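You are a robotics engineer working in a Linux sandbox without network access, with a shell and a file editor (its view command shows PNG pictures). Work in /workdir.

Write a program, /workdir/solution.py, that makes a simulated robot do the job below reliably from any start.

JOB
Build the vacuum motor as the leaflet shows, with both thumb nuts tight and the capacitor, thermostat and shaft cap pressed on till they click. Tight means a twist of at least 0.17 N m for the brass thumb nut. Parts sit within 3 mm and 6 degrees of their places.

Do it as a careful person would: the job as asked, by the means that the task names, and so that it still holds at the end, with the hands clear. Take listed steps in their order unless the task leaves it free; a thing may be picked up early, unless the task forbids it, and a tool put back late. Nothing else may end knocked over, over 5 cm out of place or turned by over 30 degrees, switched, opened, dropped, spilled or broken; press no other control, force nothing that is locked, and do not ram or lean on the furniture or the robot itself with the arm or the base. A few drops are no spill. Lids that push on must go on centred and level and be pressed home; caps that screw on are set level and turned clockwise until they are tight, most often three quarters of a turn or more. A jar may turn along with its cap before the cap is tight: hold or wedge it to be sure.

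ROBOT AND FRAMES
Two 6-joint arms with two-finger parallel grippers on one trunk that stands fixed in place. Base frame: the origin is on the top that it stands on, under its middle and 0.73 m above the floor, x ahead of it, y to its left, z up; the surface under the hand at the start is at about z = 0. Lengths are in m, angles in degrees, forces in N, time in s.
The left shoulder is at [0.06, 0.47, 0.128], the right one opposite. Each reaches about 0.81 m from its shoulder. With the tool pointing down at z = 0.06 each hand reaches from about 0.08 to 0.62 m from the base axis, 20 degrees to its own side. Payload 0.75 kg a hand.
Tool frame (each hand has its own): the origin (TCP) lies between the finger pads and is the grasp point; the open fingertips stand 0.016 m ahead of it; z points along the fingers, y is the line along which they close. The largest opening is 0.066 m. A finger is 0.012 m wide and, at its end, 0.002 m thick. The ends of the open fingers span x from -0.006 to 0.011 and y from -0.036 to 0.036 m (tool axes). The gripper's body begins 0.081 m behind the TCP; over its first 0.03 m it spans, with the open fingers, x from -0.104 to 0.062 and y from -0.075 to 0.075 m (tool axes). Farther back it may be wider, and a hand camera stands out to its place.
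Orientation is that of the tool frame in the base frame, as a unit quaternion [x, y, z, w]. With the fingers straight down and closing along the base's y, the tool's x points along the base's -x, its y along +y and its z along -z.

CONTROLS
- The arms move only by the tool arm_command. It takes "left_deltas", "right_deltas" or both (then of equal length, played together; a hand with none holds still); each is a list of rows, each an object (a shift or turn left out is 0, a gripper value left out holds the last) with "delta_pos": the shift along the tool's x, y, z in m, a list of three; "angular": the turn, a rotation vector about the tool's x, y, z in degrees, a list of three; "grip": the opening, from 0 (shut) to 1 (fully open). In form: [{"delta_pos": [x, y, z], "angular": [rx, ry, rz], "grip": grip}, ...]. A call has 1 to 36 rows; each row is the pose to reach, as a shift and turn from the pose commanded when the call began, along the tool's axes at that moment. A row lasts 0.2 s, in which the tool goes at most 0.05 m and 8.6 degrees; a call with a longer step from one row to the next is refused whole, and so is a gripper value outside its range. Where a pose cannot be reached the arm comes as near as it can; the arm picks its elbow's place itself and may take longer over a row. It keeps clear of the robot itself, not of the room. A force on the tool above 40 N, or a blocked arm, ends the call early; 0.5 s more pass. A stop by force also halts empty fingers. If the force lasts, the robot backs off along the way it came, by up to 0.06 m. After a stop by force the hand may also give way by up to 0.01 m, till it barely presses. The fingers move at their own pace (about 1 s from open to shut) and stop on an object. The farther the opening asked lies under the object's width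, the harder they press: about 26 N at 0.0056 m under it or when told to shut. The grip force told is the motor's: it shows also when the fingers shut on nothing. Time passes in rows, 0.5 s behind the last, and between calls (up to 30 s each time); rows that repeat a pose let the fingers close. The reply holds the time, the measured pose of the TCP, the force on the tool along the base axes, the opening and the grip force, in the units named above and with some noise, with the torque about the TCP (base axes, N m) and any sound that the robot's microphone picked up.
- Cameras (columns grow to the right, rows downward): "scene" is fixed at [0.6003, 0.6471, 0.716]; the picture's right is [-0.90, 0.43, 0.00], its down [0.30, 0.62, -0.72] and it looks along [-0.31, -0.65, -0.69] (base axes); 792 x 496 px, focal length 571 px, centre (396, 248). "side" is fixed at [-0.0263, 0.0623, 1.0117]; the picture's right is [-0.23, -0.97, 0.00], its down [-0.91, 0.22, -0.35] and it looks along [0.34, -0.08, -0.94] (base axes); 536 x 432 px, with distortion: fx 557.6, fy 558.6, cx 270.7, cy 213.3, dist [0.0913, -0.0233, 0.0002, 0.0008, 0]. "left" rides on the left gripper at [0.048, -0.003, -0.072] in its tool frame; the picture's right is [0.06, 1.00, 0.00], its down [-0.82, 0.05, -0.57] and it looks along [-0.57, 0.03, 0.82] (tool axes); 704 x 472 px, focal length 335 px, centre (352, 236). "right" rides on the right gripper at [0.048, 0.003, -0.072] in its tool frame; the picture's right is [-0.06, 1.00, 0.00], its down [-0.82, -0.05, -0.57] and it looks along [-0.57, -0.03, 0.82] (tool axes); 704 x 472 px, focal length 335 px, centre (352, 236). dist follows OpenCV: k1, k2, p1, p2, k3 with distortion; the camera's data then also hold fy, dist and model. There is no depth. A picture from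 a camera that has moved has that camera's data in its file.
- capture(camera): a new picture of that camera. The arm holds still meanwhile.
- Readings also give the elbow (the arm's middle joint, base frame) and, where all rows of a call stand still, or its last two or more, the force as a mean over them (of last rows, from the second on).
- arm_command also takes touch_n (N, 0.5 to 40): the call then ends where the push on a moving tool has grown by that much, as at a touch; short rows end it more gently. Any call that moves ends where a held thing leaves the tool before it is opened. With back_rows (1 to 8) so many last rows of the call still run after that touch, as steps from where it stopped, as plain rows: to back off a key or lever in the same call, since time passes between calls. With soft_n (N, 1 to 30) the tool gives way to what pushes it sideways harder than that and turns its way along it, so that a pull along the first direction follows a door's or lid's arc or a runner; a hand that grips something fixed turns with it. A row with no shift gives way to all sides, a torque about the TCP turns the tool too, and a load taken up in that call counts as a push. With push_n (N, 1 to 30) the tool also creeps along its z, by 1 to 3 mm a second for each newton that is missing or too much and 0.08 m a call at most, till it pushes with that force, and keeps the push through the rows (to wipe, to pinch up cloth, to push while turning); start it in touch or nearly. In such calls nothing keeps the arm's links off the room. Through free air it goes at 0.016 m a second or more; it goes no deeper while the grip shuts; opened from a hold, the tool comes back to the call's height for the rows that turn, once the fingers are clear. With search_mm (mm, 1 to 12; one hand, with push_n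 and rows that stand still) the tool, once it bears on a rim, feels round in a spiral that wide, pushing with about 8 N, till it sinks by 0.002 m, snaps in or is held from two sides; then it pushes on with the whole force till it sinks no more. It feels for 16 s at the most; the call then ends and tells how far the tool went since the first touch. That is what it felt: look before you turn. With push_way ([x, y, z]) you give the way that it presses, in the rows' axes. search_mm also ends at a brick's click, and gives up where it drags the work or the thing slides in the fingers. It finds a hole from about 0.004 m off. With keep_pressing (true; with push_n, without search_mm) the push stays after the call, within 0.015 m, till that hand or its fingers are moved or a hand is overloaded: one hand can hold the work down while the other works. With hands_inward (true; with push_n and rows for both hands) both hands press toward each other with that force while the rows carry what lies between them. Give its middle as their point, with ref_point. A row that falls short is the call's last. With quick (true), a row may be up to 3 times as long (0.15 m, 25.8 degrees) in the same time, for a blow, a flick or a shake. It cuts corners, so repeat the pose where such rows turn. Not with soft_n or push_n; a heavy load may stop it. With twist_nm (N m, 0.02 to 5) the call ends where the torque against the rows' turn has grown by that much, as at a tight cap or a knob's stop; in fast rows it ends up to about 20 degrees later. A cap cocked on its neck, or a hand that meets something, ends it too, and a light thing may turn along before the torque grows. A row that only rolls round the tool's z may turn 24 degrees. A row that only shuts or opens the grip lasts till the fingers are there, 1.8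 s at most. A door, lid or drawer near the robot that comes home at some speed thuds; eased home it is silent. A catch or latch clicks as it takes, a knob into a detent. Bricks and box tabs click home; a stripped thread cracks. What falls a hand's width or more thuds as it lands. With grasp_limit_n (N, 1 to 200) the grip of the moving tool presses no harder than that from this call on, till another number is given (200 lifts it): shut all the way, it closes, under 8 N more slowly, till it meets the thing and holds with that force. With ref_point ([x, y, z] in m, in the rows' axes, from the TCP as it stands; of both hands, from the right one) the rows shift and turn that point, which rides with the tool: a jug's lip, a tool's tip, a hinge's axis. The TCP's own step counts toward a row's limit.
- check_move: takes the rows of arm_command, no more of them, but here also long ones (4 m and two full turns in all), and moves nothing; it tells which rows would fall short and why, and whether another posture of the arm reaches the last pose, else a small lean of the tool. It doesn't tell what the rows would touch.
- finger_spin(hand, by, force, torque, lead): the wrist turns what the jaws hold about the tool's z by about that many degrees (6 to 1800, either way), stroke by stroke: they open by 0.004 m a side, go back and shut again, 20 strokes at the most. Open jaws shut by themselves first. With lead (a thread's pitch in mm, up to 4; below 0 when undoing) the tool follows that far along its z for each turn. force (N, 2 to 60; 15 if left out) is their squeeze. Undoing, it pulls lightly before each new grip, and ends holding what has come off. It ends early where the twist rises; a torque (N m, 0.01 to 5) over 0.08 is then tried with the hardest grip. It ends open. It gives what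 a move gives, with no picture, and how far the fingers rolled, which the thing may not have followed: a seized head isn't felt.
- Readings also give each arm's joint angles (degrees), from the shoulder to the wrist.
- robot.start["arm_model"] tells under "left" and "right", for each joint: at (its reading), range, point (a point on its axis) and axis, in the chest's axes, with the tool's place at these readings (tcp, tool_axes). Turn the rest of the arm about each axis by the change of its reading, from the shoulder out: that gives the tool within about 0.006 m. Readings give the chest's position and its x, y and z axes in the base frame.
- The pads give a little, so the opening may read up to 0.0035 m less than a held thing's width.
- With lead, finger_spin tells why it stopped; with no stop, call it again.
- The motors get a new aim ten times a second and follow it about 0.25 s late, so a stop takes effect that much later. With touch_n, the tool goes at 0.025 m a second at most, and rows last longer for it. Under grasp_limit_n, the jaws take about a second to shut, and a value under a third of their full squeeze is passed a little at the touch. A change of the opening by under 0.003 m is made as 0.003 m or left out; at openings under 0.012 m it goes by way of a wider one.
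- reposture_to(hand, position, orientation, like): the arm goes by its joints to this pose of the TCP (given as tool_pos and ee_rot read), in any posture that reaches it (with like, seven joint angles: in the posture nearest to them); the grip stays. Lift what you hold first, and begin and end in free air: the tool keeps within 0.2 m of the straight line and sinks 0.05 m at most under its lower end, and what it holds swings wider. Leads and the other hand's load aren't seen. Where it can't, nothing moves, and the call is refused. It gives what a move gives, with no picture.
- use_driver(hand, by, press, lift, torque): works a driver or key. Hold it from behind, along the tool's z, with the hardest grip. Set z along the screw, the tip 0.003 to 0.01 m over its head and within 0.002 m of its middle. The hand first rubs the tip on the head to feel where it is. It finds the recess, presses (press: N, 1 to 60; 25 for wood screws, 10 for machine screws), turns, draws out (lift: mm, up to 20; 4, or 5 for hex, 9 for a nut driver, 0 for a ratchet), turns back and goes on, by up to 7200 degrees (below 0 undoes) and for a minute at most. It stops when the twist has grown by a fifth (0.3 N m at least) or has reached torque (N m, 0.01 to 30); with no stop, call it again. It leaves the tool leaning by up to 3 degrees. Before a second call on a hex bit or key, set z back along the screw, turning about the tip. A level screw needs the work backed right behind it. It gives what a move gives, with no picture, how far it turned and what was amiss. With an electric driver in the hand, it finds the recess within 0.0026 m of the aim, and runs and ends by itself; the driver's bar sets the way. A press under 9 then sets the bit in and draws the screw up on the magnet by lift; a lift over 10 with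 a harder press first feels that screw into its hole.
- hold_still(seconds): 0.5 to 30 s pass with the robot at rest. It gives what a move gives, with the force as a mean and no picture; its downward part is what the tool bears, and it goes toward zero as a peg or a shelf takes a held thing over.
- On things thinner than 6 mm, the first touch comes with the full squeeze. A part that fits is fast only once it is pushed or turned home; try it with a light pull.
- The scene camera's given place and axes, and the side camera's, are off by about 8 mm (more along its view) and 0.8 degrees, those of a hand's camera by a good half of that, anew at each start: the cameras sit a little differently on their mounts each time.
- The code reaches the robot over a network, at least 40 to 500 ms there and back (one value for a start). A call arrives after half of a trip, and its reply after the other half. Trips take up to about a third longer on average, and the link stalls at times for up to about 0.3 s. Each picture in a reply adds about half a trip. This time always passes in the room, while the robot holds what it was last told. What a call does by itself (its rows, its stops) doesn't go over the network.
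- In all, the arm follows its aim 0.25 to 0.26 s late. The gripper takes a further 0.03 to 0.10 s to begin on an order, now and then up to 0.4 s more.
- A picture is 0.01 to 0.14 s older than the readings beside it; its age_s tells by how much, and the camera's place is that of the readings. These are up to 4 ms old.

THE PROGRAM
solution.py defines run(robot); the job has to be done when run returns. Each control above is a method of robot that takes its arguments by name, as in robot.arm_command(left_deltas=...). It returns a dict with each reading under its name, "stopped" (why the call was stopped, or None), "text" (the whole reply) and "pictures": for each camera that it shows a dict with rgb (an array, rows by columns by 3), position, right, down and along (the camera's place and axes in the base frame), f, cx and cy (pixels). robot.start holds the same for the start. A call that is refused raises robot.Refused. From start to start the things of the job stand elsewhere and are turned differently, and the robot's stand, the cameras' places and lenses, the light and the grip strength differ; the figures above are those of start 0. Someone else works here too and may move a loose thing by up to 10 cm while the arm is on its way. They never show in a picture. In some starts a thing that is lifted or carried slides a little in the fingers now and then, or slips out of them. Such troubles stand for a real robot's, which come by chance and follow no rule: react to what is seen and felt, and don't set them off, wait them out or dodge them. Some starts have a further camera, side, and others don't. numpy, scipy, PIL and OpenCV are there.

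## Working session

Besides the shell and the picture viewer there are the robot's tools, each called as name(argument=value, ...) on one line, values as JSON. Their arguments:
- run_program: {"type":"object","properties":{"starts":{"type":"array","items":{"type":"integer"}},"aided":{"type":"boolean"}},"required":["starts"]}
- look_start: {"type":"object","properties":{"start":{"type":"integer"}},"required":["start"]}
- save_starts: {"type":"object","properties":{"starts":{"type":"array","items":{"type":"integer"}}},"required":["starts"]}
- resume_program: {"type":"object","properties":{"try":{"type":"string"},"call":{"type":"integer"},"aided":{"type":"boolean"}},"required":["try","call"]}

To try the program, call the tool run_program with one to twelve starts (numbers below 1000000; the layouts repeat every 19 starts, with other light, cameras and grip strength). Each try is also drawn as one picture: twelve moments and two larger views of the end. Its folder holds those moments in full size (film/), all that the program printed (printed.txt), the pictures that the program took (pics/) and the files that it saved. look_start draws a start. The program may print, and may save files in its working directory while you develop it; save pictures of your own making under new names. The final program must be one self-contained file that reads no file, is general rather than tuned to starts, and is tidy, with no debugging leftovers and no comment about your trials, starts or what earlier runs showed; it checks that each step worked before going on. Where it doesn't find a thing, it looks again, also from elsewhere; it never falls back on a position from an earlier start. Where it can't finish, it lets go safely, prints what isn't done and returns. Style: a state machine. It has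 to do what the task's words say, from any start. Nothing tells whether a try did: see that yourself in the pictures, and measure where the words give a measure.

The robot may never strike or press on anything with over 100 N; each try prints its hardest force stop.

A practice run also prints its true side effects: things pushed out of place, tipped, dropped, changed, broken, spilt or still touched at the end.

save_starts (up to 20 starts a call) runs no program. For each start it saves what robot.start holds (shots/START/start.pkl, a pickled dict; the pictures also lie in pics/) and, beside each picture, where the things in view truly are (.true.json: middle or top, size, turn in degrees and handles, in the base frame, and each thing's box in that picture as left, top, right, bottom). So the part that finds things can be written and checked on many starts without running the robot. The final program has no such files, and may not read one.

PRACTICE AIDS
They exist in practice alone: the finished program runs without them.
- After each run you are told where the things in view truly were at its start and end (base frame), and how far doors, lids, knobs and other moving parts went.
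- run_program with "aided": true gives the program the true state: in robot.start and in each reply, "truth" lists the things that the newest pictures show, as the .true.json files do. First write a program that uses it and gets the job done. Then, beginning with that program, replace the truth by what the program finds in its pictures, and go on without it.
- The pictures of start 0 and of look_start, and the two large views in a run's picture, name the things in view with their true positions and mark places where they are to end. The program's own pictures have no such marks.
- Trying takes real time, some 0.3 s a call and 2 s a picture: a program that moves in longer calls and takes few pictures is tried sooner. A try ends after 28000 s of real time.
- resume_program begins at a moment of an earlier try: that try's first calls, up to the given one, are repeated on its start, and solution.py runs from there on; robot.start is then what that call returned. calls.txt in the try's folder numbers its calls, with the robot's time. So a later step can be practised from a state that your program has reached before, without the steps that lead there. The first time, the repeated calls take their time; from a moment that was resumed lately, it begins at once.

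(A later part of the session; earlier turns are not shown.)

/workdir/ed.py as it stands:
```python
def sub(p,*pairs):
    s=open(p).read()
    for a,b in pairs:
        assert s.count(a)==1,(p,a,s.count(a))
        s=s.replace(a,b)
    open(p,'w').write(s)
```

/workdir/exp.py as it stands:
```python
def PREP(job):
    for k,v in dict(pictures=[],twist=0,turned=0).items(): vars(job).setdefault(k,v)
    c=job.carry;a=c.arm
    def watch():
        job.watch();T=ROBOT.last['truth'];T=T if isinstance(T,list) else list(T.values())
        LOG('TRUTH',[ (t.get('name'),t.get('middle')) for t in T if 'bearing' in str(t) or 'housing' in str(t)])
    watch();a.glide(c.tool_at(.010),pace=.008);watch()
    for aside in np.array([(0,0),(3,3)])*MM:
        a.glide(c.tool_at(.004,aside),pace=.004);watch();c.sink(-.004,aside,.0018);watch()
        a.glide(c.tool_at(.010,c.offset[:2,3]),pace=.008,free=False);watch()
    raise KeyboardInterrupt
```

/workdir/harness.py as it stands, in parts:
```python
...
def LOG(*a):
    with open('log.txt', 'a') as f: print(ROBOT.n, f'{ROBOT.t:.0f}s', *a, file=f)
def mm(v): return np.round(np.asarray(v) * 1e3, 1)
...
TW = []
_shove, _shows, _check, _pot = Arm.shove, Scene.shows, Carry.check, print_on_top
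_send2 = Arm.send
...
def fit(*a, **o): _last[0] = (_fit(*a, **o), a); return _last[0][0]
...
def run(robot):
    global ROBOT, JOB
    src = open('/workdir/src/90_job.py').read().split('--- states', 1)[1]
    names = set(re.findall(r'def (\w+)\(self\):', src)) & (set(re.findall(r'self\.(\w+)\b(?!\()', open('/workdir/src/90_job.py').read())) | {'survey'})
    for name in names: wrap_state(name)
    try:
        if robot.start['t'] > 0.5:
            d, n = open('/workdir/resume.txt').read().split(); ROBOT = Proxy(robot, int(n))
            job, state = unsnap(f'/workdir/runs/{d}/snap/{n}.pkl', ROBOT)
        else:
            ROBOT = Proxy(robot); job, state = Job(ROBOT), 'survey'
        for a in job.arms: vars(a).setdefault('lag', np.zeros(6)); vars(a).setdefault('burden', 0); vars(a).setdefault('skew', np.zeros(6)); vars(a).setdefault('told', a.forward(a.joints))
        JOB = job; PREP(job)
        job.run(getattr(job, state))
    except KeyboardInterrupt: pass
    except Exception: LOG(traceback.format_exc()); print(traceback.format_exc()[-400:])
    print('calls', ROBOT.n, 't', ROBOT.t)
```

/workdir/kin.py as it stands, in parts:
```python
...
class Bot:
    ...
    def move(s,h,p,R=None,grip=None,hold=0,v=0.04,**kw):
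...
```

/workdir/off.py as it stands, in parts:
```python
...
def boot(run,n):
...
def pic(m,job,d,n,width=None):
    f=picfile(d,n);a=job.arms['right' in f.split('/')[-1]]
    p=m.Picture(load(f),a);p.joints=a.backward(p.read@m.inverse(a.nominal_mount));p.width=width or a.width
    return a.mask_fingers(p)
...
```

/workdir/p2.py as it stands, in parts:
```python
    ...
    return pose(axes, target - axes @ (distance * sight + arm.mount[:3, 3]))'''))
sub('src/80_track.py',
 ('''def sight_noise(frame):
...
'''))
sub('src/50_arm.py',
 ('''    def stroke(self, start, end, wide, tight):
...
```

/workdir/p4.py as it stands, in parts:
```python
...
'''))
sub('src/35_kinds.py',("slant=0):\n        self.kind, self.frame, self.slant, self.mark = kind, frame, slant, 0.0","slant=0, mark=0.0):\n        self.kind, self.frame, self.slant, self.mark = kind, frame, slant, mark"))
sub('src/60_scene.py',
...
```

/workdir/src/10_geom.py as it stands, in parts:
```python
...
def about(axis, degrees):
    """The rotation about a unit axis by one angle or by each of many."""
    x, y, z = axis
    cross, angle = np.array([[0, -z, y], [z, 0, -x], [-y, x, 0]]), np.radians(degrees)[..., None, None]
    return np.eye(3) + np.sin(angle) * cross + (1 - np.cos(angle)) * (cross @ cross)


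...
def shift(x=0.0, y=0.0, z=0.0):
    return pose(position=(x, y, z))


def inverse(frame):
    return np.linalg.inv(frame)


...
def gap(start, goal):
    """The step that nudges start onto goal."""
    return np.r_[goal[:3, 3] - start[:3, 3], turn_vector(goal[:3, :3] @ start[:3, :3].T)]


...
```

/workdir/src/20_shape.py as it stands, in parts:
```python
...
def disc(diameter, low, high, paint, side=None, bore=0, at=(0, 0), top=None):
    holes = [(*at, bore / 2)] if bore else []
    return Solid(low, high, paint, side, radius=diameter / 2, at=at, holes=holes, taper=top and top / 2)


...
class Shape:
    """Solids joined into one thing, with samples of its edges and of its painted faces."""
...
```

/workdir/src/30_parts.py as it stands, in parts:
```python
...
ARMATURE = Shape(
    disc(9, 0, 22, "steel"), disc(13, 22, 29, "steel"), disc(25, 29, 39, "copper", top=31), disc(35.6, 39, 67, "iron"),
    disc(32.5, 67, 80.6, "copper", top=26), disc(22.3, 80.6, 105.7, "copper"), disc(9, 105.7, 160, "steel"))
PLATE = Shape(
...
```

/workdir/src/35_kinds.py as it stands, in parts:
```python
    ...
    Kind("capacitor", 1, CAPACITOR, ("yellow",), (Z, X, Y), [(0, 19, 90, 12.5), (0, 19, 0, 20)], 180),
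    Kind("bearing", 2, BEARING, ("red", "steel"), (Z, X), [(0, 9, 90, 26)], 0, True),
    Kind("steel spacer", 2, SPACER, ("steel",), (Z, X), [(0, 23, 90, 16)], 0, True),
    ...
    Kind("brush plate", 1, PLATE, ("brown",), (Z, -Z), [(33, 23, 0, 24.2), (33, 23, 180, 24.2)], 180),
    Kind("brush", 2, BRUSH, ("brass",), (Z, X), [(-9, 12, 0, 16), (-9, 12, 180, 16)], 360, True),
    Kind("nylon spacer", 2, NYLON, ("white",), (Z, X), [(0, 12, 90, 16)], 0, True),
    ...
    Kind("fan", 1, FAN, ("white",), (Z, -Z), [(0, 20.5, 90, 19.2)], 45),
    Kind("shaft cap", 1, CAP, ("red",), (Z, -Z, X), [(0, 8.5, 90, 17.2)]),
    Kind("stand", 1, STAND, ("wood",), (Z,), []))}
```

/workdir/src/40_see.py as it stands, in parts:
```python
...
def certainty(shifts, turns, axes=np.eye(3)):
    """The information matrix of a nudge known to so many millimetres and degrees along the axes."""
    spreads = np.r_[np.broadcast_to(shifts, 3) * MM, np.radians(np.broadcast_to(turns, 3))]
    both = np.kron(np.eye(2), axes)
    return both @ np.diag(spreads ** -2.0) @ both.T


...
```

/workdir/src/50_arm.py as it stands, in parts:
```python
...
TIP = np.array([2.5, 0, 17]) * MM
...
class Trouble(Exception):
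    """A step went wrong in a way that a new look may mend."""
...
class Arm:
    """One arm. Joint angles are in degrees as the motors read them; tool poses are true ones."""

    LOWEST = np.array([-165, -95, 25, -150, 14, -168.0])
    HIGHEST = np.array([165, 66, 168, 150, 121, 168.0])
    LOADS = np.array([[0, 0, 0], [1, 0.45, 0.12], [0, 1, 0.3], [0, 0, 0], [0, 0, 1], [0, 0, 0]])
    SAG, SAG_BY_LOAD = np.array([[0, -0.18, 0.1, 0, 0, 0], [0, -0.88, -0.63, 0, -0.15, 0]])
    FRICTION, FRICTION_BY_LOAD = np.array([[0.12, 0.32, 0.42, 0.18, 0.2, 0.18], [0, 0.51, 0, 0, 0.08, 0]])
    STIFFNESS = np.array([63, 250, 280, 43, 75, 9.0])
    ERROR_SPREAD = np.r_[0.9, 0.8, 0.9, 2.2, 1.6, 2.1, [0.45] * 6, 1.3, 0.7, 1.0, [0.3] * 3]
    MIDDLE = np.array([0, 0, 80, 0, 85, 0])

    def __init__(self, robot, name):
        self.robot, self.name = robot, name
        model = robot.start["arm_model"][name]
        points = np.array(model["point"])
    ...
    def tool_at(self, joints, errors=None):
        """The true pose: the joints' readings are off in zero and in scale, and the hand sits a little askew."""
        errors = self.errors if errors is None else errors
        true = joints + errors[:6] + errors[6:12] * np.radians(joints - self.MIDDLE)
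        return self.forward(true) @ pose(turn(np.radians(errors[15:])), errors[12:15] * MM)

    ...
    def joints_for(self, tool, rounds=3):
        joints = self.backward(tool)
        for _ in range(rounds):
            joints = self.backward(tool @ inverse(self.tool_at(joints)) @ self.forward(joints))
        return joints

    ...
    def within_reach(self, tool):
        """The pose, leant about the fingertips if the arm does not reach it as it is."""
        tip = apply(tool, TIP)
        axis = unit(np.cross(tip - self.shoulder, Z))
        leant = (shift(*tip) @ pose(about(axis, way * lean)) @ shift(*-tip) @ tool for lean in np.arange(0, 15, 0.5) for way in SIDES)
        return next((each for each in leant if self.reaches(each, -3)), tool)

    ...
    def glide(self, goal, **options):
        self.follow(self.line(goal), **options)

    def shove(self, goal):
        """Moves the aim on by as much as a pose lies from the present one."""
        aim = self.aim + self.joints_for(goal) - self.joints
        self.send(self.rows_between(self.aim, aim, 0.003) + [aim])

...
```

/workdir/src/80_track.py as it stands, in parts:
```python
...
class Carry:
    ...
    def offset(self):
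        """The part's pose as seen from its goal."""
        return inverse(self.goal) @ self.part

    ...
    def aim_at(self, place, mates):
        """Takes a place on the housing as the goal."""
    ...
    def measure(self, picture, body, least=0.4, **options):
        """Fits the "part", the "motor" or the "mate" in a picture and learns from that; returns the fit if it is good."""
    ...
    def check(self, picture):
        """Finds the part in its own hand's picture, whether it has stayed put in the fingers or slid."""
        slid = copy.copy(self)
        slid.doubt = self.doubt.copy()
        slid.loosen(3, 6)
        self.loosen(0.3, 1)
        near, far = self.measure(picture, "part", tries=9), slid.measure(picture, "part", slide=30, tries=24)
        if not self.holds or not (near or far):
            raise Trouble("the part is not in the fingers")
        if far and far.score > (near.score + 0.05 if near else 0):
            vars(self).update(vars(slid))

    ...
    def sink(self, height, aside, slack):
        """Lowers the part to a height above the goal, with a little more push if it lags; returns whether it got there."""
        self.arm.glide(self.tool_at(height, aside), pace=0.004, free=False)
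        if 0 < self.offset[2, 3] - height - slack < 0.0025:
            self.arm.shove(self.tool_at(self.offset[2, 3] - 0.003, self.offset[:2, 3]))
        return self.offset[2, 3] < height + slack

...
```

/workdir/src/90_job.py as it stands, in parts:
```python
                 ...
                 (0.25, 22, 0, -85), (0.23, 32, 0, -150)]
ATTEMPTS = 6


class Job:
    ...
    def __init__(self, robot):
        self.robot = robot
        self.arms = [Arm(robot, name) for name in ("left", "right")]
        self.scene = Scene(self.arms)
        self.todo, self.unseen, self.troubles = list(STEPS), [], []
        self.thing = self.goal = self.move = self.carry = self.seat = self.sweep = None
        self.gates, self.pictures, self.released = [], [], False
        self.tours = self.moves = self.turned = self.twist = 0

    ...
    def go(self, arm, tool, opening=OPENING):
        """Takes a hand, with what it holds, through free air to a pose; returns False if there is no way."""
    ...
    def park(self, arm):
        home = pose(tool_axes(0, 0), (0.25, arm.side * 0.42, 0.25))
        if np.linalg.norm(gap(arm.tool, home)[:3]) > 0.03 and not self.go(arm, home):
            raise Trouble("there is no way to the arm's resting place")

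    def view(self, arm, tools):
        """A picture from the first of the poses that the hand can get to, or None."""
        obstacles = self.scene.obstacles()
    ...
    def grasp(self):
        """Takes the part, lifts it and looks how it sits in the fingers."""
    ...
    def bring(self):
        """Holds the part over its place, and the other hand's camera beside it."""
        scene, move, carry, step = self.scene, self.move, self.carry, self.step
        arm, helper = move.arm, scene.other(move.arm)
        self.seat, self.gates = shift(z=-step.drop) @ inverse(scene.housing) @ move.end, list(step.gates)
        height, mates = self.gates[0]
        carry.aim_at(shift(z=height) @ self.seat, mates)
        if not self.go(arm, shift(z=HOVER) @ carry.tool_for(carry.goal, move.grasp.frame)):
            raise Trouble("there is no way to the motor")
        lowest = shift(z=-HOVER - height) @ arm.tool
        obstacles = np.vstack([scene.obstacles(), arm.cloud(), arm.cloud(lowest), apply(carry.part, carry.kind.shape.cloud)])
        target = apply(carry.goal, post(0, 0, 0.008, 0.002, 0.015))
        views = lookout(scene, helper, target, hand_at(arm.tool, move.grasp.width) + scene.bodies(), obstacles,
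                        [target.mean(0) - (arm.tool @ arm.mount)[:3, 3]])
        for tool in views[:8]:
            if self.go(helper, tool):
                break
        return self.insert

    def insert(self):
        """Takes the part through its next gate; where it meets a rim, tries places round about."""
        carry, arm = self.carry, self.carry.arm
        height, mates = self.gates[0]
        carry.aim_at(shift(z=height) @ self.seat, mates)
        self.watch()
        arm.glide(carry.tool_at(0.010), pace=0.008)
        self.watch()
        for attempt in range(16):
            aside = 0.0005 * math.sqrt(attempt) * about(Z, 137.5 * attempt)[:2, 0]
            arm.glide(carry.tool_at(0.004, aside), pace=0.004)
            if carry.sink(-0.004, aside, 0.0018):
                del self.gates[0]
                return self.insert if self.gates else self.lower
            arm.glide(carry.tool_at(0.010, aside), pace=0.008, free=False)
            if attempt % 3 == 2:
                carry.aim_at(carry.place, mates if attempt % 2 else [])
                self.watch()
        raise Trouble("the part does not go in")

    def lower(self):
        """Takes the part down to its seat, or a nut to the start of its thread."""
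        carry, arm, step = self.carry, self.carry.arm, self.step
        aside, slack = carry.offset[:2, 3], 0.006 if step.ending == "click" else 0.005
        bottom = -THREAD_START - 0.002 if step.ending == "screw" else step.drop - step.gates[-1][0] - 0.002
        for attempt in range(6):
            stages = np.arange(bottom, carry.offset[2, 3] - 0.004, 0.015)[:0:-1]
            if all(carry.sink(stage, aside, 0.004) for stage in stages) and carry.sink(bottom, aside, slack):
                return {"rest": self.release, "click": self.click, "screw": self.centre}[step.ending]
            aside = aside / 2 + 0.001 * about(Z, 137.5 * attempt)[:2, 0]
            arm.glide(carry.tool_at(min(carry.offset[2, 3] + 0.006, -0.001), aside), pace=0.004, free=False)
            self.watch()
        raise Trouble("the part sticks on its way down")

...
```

```bash
cd /workdir && cat src/40_see.py
```

```text
# ---------------------------------------------------------------- pictures

class Picture:
    """A hand camera's picture. Poses that its methods take and give are in the camera's frame."""

    def __init__(self, data, arm=None):
        self.data, self.arm, self.joints, self.width, self.known = data, arm, None, None, (None, None)
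        self.rgb = np.asarray(data["rgb"])[..., :3]
        self.focal, self.middle = data["f"], np.array([data["cx"], data["cy"]]) - 0.5
        axes = Rotation.from_matrix(np.c_[data["right"], data["down"], data["along"]]).as_matrix()
        self.read = pose(axes, data["position"])
        self.free = np.ones(self.rgb.shape[:2], np.uint8)

    @property
    @functools.lru_cache(maxsize=4)
    def tone(self):
        return cv2.log(cv2.GaussianBlur(self.rgb.astype(np.float32), (0, 0), 0.7) + 25)

    @property
    @functools.lru_cache(maxsize=4)
    def slopes(self):
        across = cv2.Sobel(self.tone, -1, 1, 0, scale=1 / 8)
        down = cv2.Sobel(self.tone, -1, 0, 1, scale=1 / 8)
        return cv2.merge([cv2.transform(a * b, np.full((1, 3), 1 / 3)) for a, b in ((across, across), (across, down), (down, down))])

    @property
    def camera(self):
        """Where the camera stood, by all that is known of the arm by now."""
        key = self.arm.errors.tobytes(), self.arm.mount.tobytes()
        if self.known[0] != key:
            self.known = key, self.arm.tool_at(self.joints) @ self.arm.mount
        return self.known[1]

    def project(self, points):
        return points[..., :2] / np.maximum(points[..., 2:], 0.005) * self.focal + self.middle

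    def rays(self, pixels):
        flat = (np.asarray(pixels, float) - self.middle) / self.focal
        return np.concatenate([flat, np.ones_like(flat[..., :1])], -1)

    @staticmethod
    def sample(layer, pixels, smooth=cv2.INTER_LINEAR):
        flat = pixels.reshape(-1, 2).astype(np.float32)
        padded = np.vstack([flat, np.zeros((-len(flat) % 512 + 512, 2), np.float32)])
        values = cv2.remap(layer, padded.reshape(-1, 512, 2), None, smooth, borderMode=cv2.BORDER_CONSTANT)
        return values.reshape(-1, *layer.shape[2:])[:len(flat)].reshape(*pixels.shape[:-1], *layer.shape[2:])

    def in_view(self, pixels):
        size = np.array(self.free.shape[::-1])
        inside = ((pixels > 3) & (pixels < size - 4)).all(-1)
        return inside & (self.sample(self.free, pixels, cv2.INTER_NEAREST) > 0)

    def across(self, points, tangents):
        """Unit normals, in the picture, of edges through the points."""
        along = unit(self.project(points + 0.1 * MM * tangents) - self.project(points))
        return np.stack([-along[..., 1], along[..., 0]], -1)

    def contrast(self, pixels, normals):
        """From 0 to 1: how clear an edge with that normal is at each pixel."""
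        xx, xy, yy = np.moveaxis(self.sample(self.slopes, pixels), -1, 0)
        u, v = normals[..., 0], normals[..., 1]
        square = xx * u * u + 2 * xy * u * v + yy * v * v
        return np.maximum(2 * square - xx - yy, 0) / (xx + yy + CLEAR_EDGE ** 2)


CLEAR_EDGE = 0.035


def hidden(points, bodies):
    """Which points (camera frame) lie behind one of the bodies, given as (shape, pose)."""
    covered = np.zeros(len(points), bool)
    for shape, frame in bodies:
        centre, rays = apply(frame, shape.centre), unit(points)
        near = ~covered & (np.linalg.norm(np.cross(rays, centre), axis=1) < shape.radius)
        if near.any():
            back = inverse(frame)
            covered[near] = shape.hides(apply(back, points[near]), back[:3, 3])
    return covered


def visible_edges(picture, members, frame, screens=(), limit=700):
    """The edge samples in sight of rigidly joined (shape, place) members, in their common frame."""
    points, tangents = [], []
    for shape, place in members:
        edge, along = shape.outline(inverse(frame @ place)[:3, 3])
        points.append(apply(place, edge)), tangents.append(along @ place[:3, :3].T)
    points, tangents = np.vstack(points), np.vstack(tangents)
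    seen = apply(frame, points)
    keep = (seen[:, 2] > 0.02) & (np.linalg.norm(np.cross(tangents @ frame[:3, :3].T, unit(seen)), axis=1) > 0.3)
    keep[keep] = ~hidden(seen[keep], [(shape, frame @ place) for shape, place in members] + list(screens))
    index = np.flatnonzero(keep)
    index = index[np.linspace(0, len(index) - 1, min(limit, len(index))).astype(int)]
    return points[index], tangents[index]


def edge_scores(picture, points, tangents, frames):
    """For each pose, the mean contrast along the edges and the share of them that is in view."""
    frames = np.asarray(frames)
    seen = points @ frames[:, :3, :3].transpose(0, 2, 1) + frames[:, None, :3, 3]
    pixels = picture.project(seen)
    normals = picture.across(seen, tangents @ frames[:, :3, :3].transpose(0, 2, 1))
    shown = picture.in_view(pixels)
    return (picture.contrast(pixels, normals) * shown).sum(1) / (shown.sum(1) + 10), shown.sum(1) / max(len(points), 1)


def best_slide(picture, points, tangents, frame, reach, step=1.5):
    """The shift in pixels, up to reach, that lays the edges best on those of the picture."""
    seen = apply(frame, points)
    pixels, normals = picture.project(seen), picture.across(seen, tangents @ frame[:3, :3].T)
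    line = np.arange(-(reach // step), reach // step + 1) * step
    slides = np.stack(np.meshgrid(line, line), -1).reshape(-1, 2)
    every = max(1, len(pixels) * len(slides) // 400000)
    moved = pixels[::every] + slides[:, None]
    shown = picture.in_view(moved)
    scores = (picture.contrast(moved, normals[::every]) * shown).sum(1) / (shown.sum(1) + 0.15 * shown.shape[1] + 5)
    return slides[np.argmax(scores * (1 - 0.1 * (slides ** 2).sum(1) / reach ** 2))]


def edge_pulls(picture, points, tangents, frame, reach):
    """For each edge sample: the way in pixels to the nearest clear edge, its weight, and its rate with a nudge."""
    seen = apply(frame, points)
    pixels, normals = picture.project(seen), picture.across(seen, tangents @ frame[:3, :3].T)
    offsets = np.arange(-2 * reach - 2, 2 * reach + 3) / 2
    along = normals[:, ::-1] * [-1, 1]
    lines = pixels[:, None] + offsets[None, :, None] * normals[:, None]
    profile = sum(picture.sample(picture.tone, lines + k * along[:, None]) for k in (-1.2, 0, 1.2)) / 3
    slope = np.sqrt(((profile[:, 2:] - profile[:, :-2]) ** 2).mean(2))
    before, here, after = slope[:, :-2], slope[:, 1:-1], slope[:, 2:]
    offsets = offsets[2:-2]
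    clear = here ** 2 / (here ** 2 + CLEAR_EDGE ** 2) * ((here >= before) & (here > after))
    rows, best = np.arange(len(points)), np.argmax(clear * np.exp(-0.7 * (offsets / reach) ** 2), 1)
    fine = 0.25 * (before - after)[rows, best] / np.minimum((before - 2 * here + after)[rows, best], -1e-6)
    pull = offsets[best] + np.clip(fine, -0.5, 0.5)
    weight = clear[rows, best] * picture.in_view(pixels) * picture.in_view(pixels + pull[:, None] * normals)
    depth = seen[:, 2:]
    rate = np.c_[normals, -(normals * seen[:, :2]).sum(1, keepdims=True) / depth] * picture.focal / depth
    return pull, weight, np.c_[rate, np.cross(seen - frame[:3, 3], rate)]


def certainty(shifts, turns, axes=np.eye(3)):
    """The information matrix of a nudge known to so many millimetres and degrees along the axes."""
    spreads = np.r_[np.broadcast_to(shifts, 3) * MM, np.radians(np.broadcast_to(turns, 3))]
    both = np.kron(np.eye(2), axes)
    return both @ np.diag(spreads ** -2.0) @ both.T


class Fit:
    """A pose found in a picture: score tells how well the edges agree, shown how much of them is in view."""

    def __init__(self, frame, information, score, shown):
        self.frame, self.information, self.score, self.shown = frame, information, score, shown


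def settle(picture, points, tangents, frame, expected, prior, reaches):
    for reach in reaches:
        pull, weight, rate = edge_pulls(picture, points, tangents, frame, reach)
        offset, step = gap(frame, expected), np.zeros(6)
        for _ in range(3):
            trust = weight / (1 + ((pull - rate @ step) / (0.35 * reach)) ** 2) ** 2 / max(2.0, len(points) / 120)
            information = rate.T @ (rate * trust[:, None]) + prior
            step = np.linalg.solve(information, rate.T @ (trust * pull) + prior @ offset)
        frame = nudge(frame, step)
    score, shown = edge_scores(picture, points, tangents, [frame])
    return Fit(frame, information, score[0], shown[0])


def fit(picture, members, expected, prior, screens=(), slide=0, start=None, tries=0, reaches=(4, 3, 2)):
    """Lays the members' edges on those of the picture, held near the expected pose by the prior.

    slide is how many pixels off the start may be; tries is the number of jolts out of a false rest.
    """
    def merit(found):
        offset = gap(found.frame, expected)
        return found.score - 0.002 * offset @ prior @ offset

    frame = expected if start is None else start
    points, tangents = visible_edges(picture, members, frame, screens, 360)
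    if len(points) >= 12 and slide:
        spot = picture.project(apply(frame, points).mean(0))
        moved = picture.rays(spot + best_slide(picture, points, tangents, frame, slide))
        frame = pose(swing(picture.rays(spot), moved)) @ frame
        points, tangents = visible_edges(picture, members, frame, screens, 360)
    if len(points) < 12:
        return Fit(frame, prior, 0.0, 0.0)
    best = settle(picture, points, tangents, frame, expected, prior, reaches)
    chance = np.random.default_rng(0)
    for attempt in range(tries):
        middle = apply(best.frame, np.median(points, 0))
        aside = np.eye(3) - np.outer(unit(middle), unit(middle))
        pinned = np.c_[aside, np.cross(middle - best.frame[:3, 3], aside).T] / (0.7 * MM)
        leeway = np.linalg.inv(prior + pinned.T @ pinned)
        jolt = np.linalg.cholesky(leeway) @ chance.normal(size=6) * (1.0, 0.5, 0.25)[attempt % 3]
        best = max(best, settle(picture, points, tangents, nudge(best.frame, jolt), expected, prior, reaches), key=merit)
    points, tangents = visible_edges(picture, members, best.frame, screens)
    if len(points) < 12:
        return Fit(frame, prior, 0.0, 0.0)
    return settle(picture, points, tangents, best.frame, expected, prior, (2, 1.5))




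def fit_and_learn(picture, members, predict, doubt, noise, **options):
    """One step of a Kalman filter: predict gives the members' pose for a change of the unknowns.

    Returns the fit, the change that it speaks for, and the doubt that is left.
    """
    expected = predict(np.zeros(len(doubt)))
    rate = np.array([gap(expected, predict(change)) for change in 1e-4 * np.eye(len(doubt))]).T / 1e-4
    unsure = rate @ doubt @ rate.T + noise(expected)
    found = fit(picture, members, expected, np.linalg.inv(unsure), **options)
    gain = doubt @ rate.T @ np.linalg.inv(unsure)
    return found, gain @ gap(expected, found.frame), doubt - gain @ (unsure - np.linalg.inv(found.information)) @ gain.T


def variance(shifts, turns, axes=np.eye(3), pivot=np.zeros(3)):
    """The covariance of a nudge whose turns are about a pivot."""
    lever = np.eye(6)
    lever[:3, 3:] = np.cross(-pivot, np.eye(3))
    return lever @ np.linalg.inv(certainty(shifts, turns, axes)) @ lever.T
```

```bash
cd /workdir && cat off.py; ls runs/032_start6/pics | sed -n 1,400p | awk '$1+0>338 && $1+0<470' | grep png | tr '\n' ' '; sed -n 1,110p src/20_shape.py
```

```text
"offline: load src+harness, restore a snapshot"
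from dev import *
import sys,types
def boot(run,n):
    mod=types.ModuleType('sol');sys.modules['sol']=mod;g=mod.__dict__
    for f in sorted(glob.glob('/workdir/src/*.py'))+['/workdir/harness.py']: exec(compile(open(f).read(),f,'exec'),g)
    g['LOG']=lambda *a:print(*a)
    g['ROBOT']=types.SimpleNamespace(n=0,t=0)
    d=sorted(glob.glob(f'/workdir/runs/{run}*'))[0]
    job,state=g['unsnap'](f'{d}/snap/{n}.pkl',None);g['JOB']=job
    for a in job.arms: vars(a).setdefault('lag', np.zeros(6)); vars(a).setdefault('burden', 0); vars(a).setdefault('skew', np.zeros(6)); vars(a).setdefault('told', a.forward(a.joints))
    return mod,job,d
def picture(m,job,d,name,width=None):
    f=glob.glob(f'{d}/pics/{name}*.png')[0][:-4];a=job.arms['right' in f.split('/')[-1]]
    p=m.Picture(load(f),a);p.joints=a.backward(p.read@m.inverse(a.nominal_mount));p.width=width or a.width
    return a.mask_fingers(p)
def picfile(d,n):
    "the picture of call n"
    caps=[int(l.split()[0]) for l in open(d+'/calls.txt') if 'capture' in l]
    fs=[f for f in sorted(glob.glob(d+'/pics/*.png'),key=lambda f:int(f.split('/')[-1].split('_')[0])) if not f.split('/')[-1].startswith('000_')]
    return dict(zip(caps[::-1],fs[::-1]))[n][:-4]
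def pic(m,job,d,n,width=None):
    f=picfile(d,n);a=job.arms['right' in f.split('/')[-1]]
    p=m.Picture(load(f),a);p.joints=a.backward(p.read@m.inverse(a.nominal_mount));p.width=width or a.width
    return a.mask_fingers(p)
def all_pics(m,job,d,upto):
    out=[]
    for f in sorted(glob.glob(d+'/pics/*.png')):
        k=int(f.split('/')[-1].split('_')[0])
        if 0<k<=upto:
            a=job.arms['right' in f.split('/')[-1]];p=m.Picture(load(f[:-4]),a);p.joints=a.backward(p.read@m.inverse(a.nominal_mount));p.width=.066;out.append(a.mask_fingers(p))
    return out
343_left.png 347_left.png 348_right.png 350_left.png # ---------------------------------------------------------------- shapes

class Solid:
    """A convex body along z with round holes through it; it is given in millimetres."""

    def __init__(self, low, high, paint, side=None, radius=None, at=(0, 0), outline=None, holes=(), taper=None):
        self.low, self.high = low * MM, high * MM
        self.paint, self.side = paint, side or paint
        self.holes = np.array(holes, float).reshape(-1, 3) * MM
        self.round, self.straight = outline is None, taper is None
        if self.round:
            self.at = np.array(at, float) * MM
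            self.radii = np.array([radius, taper or radius]) * MM
        else:
            self.outline = np.array(outline, float) * MM
            along = unit(np.roll(self.outline, -1, 0) - self.outline)
            self.normals = np.c_[along[:, 1], -along[:, 0]]
            self.offsets = (self.normals * self.outline).sum(1)

    def contains(self, points):
        flat = points[:, :2]
        inside = (points[:, 2] > self.low) & (points[:, 2] < self.high)
        if self.round:
            inside &= np.linalg.norm(flat - self.at, axis=1) < np.interp(points[:, 2], (self.low, self.high), self.radii)
        else:
            inside &= (flat @ self.normals.T < self.offsets).all(1)
        for x, y, radius in self.holes:
            inside &= np.hypot(flat[:, 0] - x, flat[:, 1] - y) > radius
        return inside

    def passage(self, points, rays):
        """How far each unit ray from a point runs through the body."""
        def in_circle(centre, radius):
            offset = points[:, :2] - centre
            a = (rays[:, :2] ** 2).sum(1) + 1e-12
            b = (offset * rays[:, :2]).sum(1)
            root = np.sqrt(np.maximum(b * b - a * ((offset ** 2).sum(1) - radius ** 2), 0))
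            return (-b - root) / a, (-b + root) / a

        ends = (np.array([[self.low], [self.high]]) - points[:, 2]) / (rays[:, 2] + 1e-12)
        enter, leave = np.maximum(ends.min(0), 0), ends.max(0)
        if self.round:
            near, far = in_circle(self.at, self.radii.min() - 0.1 * MM)
        else:
            slope = rays[:, :2] @ self.normals.T + 1e-12
            hit = (self.offsets - 0.1 * MM - points[:, :2] @ self.normals.T) / slope
            near, far = np.where(slope < 0, hit, -1).max(1), np.where(slope > 0, hit, 1).min(1)
        enter, leave = np.maximum(enter, near), np.minimum(leave, far)
        length = leave - enter
        for x, y, radius in self.holes:
            near, far = in_circle((x, y), radius + 0.1 * MM)
            length = length - np.maximum(np.minimum(leave, far) - np.maximum(enter, near), 0)
        return length

    def rim(self, level, step):
        """Points and outward normals round the outside, at a level from 0 (bottom) to 1 (top)."""
        height = self.low + level * (self.high - self.low)
        if self.round:
            return circle(self.at, np.interp(level, (0, 1), self.radii), height, step)
        points, normals = [], []
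        for start, end, normal in zip(self.outline, np.roll(self.outline, -1, 0), self.normals):
            for share in spread(np.linalg.norm(end - start), step):
                points.append([*(start + share * (end - start)), height])
                normals.append([*normal, 0])
        return np.array(points), np.array(normals)


def spread(length, step):
    count = max(1, round(length / step))
    return (np.arange(count) + 0.5) / count


def circle(centre, radius, height, step):
    angles = 2 * np.pi * spread(max(2 * np.pi * radius, 14 * step), step)
    normals = np.c_[np.cos(angles), np.sin(angles), 0 * angles]
    return normals * radius + [*centre, height], normals


def post(x, y, radius, low, high):
    levels = np.arange(low, high + 1e-6, 0.012)
    return np.vstack([circle((x, y), radius, level, 0.012)[0] for level in levels])


def disc(diameter, low, high, paint, side=None, bore=0, at=(0, 0), top=None):
    holes = [(*at, bore / 2)] if bore else []
    return Solid(low, high, paint, side, radius=diameter / 2, at=at, holes=holes, taper=top and top / 2)


def block(xs, ys, low, high, paint, side=None, holes=()):
    outline = [(xs[0], ys[0]), (xs[1], ys[0]), (xs[1], ys[1]), (xs[0], ys[1])]
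    return Solid(low, high, paint, side, outline=outline, holes=holes)


def plate(corners, low, high, paint, side=None, holes=()):
    """A plate that is the same in all four quadrants; corners lists those of the first."""
    half = list(corners) + [(-x, y) for x, y in reversed(corners) if x]
    return Solid(low, high, paint, side, outline=half + [(-x, -y) for x, y in half], holes=holes)


class Shape:
    """Solids joined into one thing, with samples of its edges and of its painted faces."""

    def __init__(self, *solids, step=1.5):
        self.solids, self.step = solids, step * MM
        self.edges, self.tangents = self._sample_edges()
        self.faces, self.normals, self.paints = self._sample_faces()
        self.shuffle = np.random.default_rng(0).permutation(len(self.faces))
        self.pieces = [np.vstack([solid.rim(level, self.step)[0] for level in (0, 1)]) for solid in solids]
        rims = np.vstack(self.pieces)
        skin = np.vstack([rims, self.faces])
```

```bash
cd /workdir && cat > t60.py <<'E'
from off import *
from scipy.optimize import minimize
data=[]
for snap,ns in((344,(344,348,353)),(402,(402,406)),(462,(462,466))):
    m,job,d=boot('032_start6',snap);c=job.carry
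    for n in ns:
        try: p=pic(m,job,d,n,width=.036)
        except Exception as e: print(n,e);continue
        data.append((m,p,m.inverse(c.arm.mount)@c.held))
def shape(m,v):
    a,b,c,dd,e,f,g=v
    return m.Shape(m.disc(9,0,a,'steel'),m.disc(13,a,b,'steel'),m.disc(13.5,b,c,'copper',top=dd),m.disc(dd,c,f,'copper',top=e),m.disc(35.6,f,g,'iron'),*m.ARMATURE.solids[4:])
def score(v,pr=False):
    s=shape(data[0][0],v) if v is not None else data[0][0].ARMATURE;out=[]
    for m,p,fr in data:
        f=m.fit(p,[(s,np.eye(4))],fr,m.certainty(2,2),tries=3);out.append(f.score)
    if pr: print(np.round(out,2))
    return np.mean(out)
print(score(None,True))
v=np.array([22,27.5,30.5,27,31,39,67.]);best=score(v,True)
for step in (1,.5):
  for rep in range(2):
    for i in range(len(v)-1):
        for s in(step,-step):
            w=v.copy();w[i]+=s;sc=score(w)
            if sc>best: v,best=w,sc;break
    print(v,best)
score(v,True)
E
timeout 500 python3 t60.py
```

```text
[0.5 0.3 0.5 0.5 0.4 0.5 0.5]
0.4488099262158851
[0.5 0.4 0.5 0.6 0.5 0.5 0.5]
[21.  27.5 30.5 28.  32.  40.  67. ] 0.5058335161308787
[22.  27.5 30.5 27.  31.  40.  67. ] 0.5294459278847544
[21.5 27.5 30.5 27.  31.  40.  67. ] 0.5373429526211951
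[21.5 27.5 30.5 27.  31.  40.  67. ] 0.5373429526211951
[0.6 0.5 0.6 0.6 0.5 0.5 0.5]
```

```bash
cd /workdir && for d in runs/032_start*; do echo $d $(grep -m1 cpu $d/log.txt | cut -d' ' -f2,5,6) '->' $(grep cpu $d/log.txt | tail -1); done; nproc; python3 - <<'E'
import re,collections
t=collections.Counter();s=collections.Counter();n=collections.Counter()
prev=None
for l in open('/workdir/runs/032_start6/log.txt'):
    m=re.match(r'(\d+) (\d+)s ([A-Z_]+) .*cpu(\d+)',l)
    if m:
        if prev: t[prev[0]]+=int(m[4])-prev[1];s[prev[0]]+=int(m[2])-prev[2];n[prev[0]]+=1
        prev=(m[3],int(m[4]),int(m[2]))
for k,v in t.most_common(): print(k,n[k],'cpu',v,'sim',s[k])
E
```

```text
runs/032_start0 0s cpu2 05:23 -> 1604 3049s REPORT thumb nut cpu832 07:28 390MB
runs/032_start1 0s cpu2 05:23 -> 54 85s APPROACH thermostat cpu400 06:32 179MB
runs/032_start10 0s cpu2 05:23 -> 54 96s APPROACH thermostat cpu178 06:33 168MB
runs/032_start11 0s cpu2 05:23 -> 88 174s RECOVER thermostat cpu465 06:31 190MB
runs/032_start12 0s cpu2 05:23 -> 90 211s INSERT thermostat cpu74 05:31 341MB
runs/032_start3 0s cpu2 05:23 -> 60 104s APPROACH thermostat cpu399 06:31 166MB
runs/032_start4 0s cpu2 05:23 -> 59 93s RECOVER thermostat cpu187 06:33 178MB
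runs/032_start5 0s cpu2 05:23 -> 82 180s SEARCH thermostat cpu67 05:28 346MB
runs/032_start6 0s cpu2 05:23 -> 2520 4722s REPORT cpu744 08:25 328MB
runs/032_start7 0s cpu2 05:23 -> 168 357s GRASP capacitor cpu475 06:30 378MB
runs/032_start8 0s cpu2 05:23 -> 67 135s PUT_DOWN thermostat cpu415 06:30 319MB
runs/032_start9 0s cpu2 05:23 -> 86 207s GRASP thermostat cpu410 06:30 334MB
2
INSERT 23 cpu 151 sim 275
SEARCH 4 cpu 120 sim 251
RELEASE 18 cpu 105 sim 119
APPROACH 30 cpu 72 sim 507
LOWER 18 cpu 71 sim 115
SURVEY 1 cpu 64 sim 101
CLICK 3 cpu 54 sim 63
PLAN 30 cpu 32 sim 0
INSPECT 18 cpu 21 sim 17
GRASP 27 cpu 18 sim 302
SCREW 582 cpu 11 sim 2359
BRING 18 cpu 10 sim 257
PUT_DOWN 9 cpu 7 sim 144
RECOVER 4 cpu 3 sim 81
CENTRE 19 cpu 2 sim 75
REVISIT 2 cpu 1 sim 46
CHOOSE 20 cpu 0 sim 0
TICK_OFF 18 cpu 0 sim 0
RETIRE 1 cpu 0 sim 10
```

```bash
cd /workdir && cp -r src src_bak_041 && cat > p1.py <<'E'
from ed import sub
sub('src/30_parts.py',('''    disc(9, 0, 22, "steel"), disc(13, 22, 29, "steel"), disc(25, 29, 39, "copper", top=31), disc(35.6, 39, 67, "iron"),
    disc(32.5, 67, 80.6, "copper", top=26), disc(22.3, 80.6, 105.7, "copper"), disc(9, 105.7, 160, "steel"))''',
'''    disc(9, 0, 21.5, "steel"), disc(13, 21.5, 27.5, "steel"), disc(13.5, 27.5, 30.5, "copper", top=27),
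    disc(27, 30.5, 40, "copper", top=31), disc(35.6, 40, 67, "iron"), disc(32.5, 67, 80.6, "copper", top=26),
    disc(22.3, 80.6, 105.7, "copper"), disc(9, 105.7, 160, "steel"))'''))
sub('src/35_kinds.py',('[(0, 9, 90, 26)]','[(0, 10.5, 90, 26)]'),('[(0, 8.5, 90, 17.2)]','[(0, 10, 90, 17.2)]'),
 ('[(-9, 12, 0, 16), (-9, 12, 180, 16)]','[(-9, 13, 0, 16), (-9, 13, 180, 16)]'))
sub('src/50_arm.py',('[[0.12, 0.32, 0.42, 0.18, 0.2, 0.18]','[[0.24, 0.32, 0.42, 0.2, 0.2, 0.18]'),
('''    def shove(self, goal):
        """Moves the aim on by as much as a pose lies from the present one."""
        aim = self.aim + self.joints_for(goal) - self.joints
''','''    def shove(self, depth):
        """Moves the aim further down."""
        aim = self.aim + self.joints_for(shift(z=-depth) @ self.tool) - self.joints
'''))
sub('src/80_track.py',('self.arm.shove(self.tool_at(self.offset[2, 3] - 0.003, self.offset[:2, 3]))','self.arm.shove(0.003)'),
('self.measure(picture, "part", tries=9), slid','self.measure(picture, "part", least=0.33, tries=9), slid'))
sub('src/90_job.py',
('''        if np.linalg.norm(gap(arm.tool, home)[:3]) > 0.03 and not self.go(arm, home):
            raise Trouble("there is no way to the arm's resting place")
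''','''        if np.linalg.norm(gap(arm.tool, home)[:3]) > 0.03 and not self.go(arm, home):
            arm.glide(arm.within_reach(shift(z=0.03) @ arm.tool), pace=0.015)
            if not self.go(arm, home):
                raise Trouble("there is no way to the arm's resting place")
'''),
('self.tours = self.moves = self.turned = self.twist = 0','self.tours = self.moves = self.pecks = self.turned = self.twist = 0'),
('''        self.seat, self.gates = shift(z=-step.drop) @ inverse(scene.housing) @ move.end, list(step.gates)
''','''        self.seat, self.gates, self.pecks = shift(z=-step.drop) @ inverse(scene.housing) @ move.end, list(step.gates), 0
'''),
('''        for attempt in range(16):
            aside = 0.0005 * math.sqrt(attempt) * about(Z, 137.5 * attempt)[:2, 0]
            arm.glide(carry.tool_at(0.004, aside), pace=0.004)
            if carry.sink(-0.004, aside, 0.0018):
                del self.gates[0]
                return self.insert if self.gates else self.lower
            arm.glide(carry.tool_at(0.010, aside), pace=0.008, free=False)
            if attempt % 3 == 2:
                carry.aim_at(carry.place, mates if attempt % 2 else [])
                self.watch()
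''','''        for attempt in range(MOST_PECKS - self.pecks):
            aside = 0.0005 * math.sqrt(attempt) * about(Z, 137.5 * self.pecks)[:2, 0]
            arm.glide(carry.tool_at(0.004, aside), pace=0.004)
            if carry.sink(-0.004, aside, 0.0018):
                del self.gates[0]
                return self.insert if self.gates else self.lower
            self.pecks += 1
            arm.glide(carry.tool_at(0.010, aside), pace=0.008, free=False)
            if attempt % 3 == 2:
                carry.aim_at(carry.place, mates if attempt % 2 else [])
                self.watch()
'''),
('''            aside = aside / 2 + 0.001 * about(Z, 137.5 * attempt)[:2, 0]
            arm.glide(carry.tool_at(min(carry.offset[2, 3] + 0.006, -0.001), aside), pace=0.004, free=False)
''','''            if carry.offset[2, 3] > -0.007:
                self.gates, self.pecks = step.gates[-1:], self.pecks + 3
                arm.glide(carry.tool_at(0.010, aside), pace=0.008, free=False)
                return self.insert
            aside = aside / 2 + 0.001 * about(Z, 137.5 * attempt)[:2, 0]
            arm.glide(carry.tool_at(min(carry.offset[2, 3] + 0.006, -0.005), aside), pace=0.004, free=False)
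'''),
('ATTEMPTS = 6\n','ATTEMPTS, MOST_PECKS = 6, 18\n'))
sub('harness.py',('75 * 60','130 * 60'),
("_shove, _shows, _check","""_grip = Arm.grip
def grip(a, o):
    b = a.tool; _grip(a, o)
    if o == 0 and JOB.move: LOG('   gripped miss', mm(gap(JOB.move.start @ JOB.move.grasp.frame @ shift(*TIP), a.tool @ shift(*TIP))[:3]), f'w{a.width*1e3:.1f}')
Arm.grip = grip
_shove, _shows, _check"""))
E
python3 p1.py && echo "def PREP(job): pass" > exp.py && ./build.sh harness.py exp.py && ./ff.sh 1 032_start0 032_start6 032_start8 033_start16
```

```text
2451 solution.py
032_start6 1 cpu35 sim1141 |T l50 l10* |C l45 l10* |B l40* |S l30* |S l30* |F l5* |A l100 r40* |P l10* |b l10* |b l30* |n l5* |n l0* |E l10* |N r10 l5* sweep112 |N r10 l5* sweep76 |B l10* |f r30* |c r50 l5*
032_start0 1 cpu46 sim1096 |T l60 l10* |C l50 l10* |B l40* |S l30* |S l20* |F l10* |A l100 l45* |P l20* |b r0* |b r20 r10* RRT4:0s |n l-70 <plan 7s> l40* |n r10* |E r10* |N r10* RRT3:0s <bring 7s> sweep70 |N r5* sweep112 |B r10* |f r10* |c r10*
032_start8 1 cpu25 sim1000 |T l60 l10* |C l50 l10* |B r40* |S l30* |S r40* |F l10* |A l-80 l40* |P l20* |b r10* |b r10* |n r20* |n r10* |E r10* |N l5* sweep115 |N r5* sweep115 |B l45* |f r10* |c r10*
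033_start16 1 cpu40 sim1117 |T l50 l10* |C l-120 l-45 l10* |B r40* |S l30* |S l30* |F l5* |A l40* |P l10* |b r10 l10* |b r20* |n l10* RRT3:0s |n r20* |E r50* |N r10 l10* RRT4:1s sweep85 |N r10 l5* sweep109 |B l-30* |f r30* |c r30*
```

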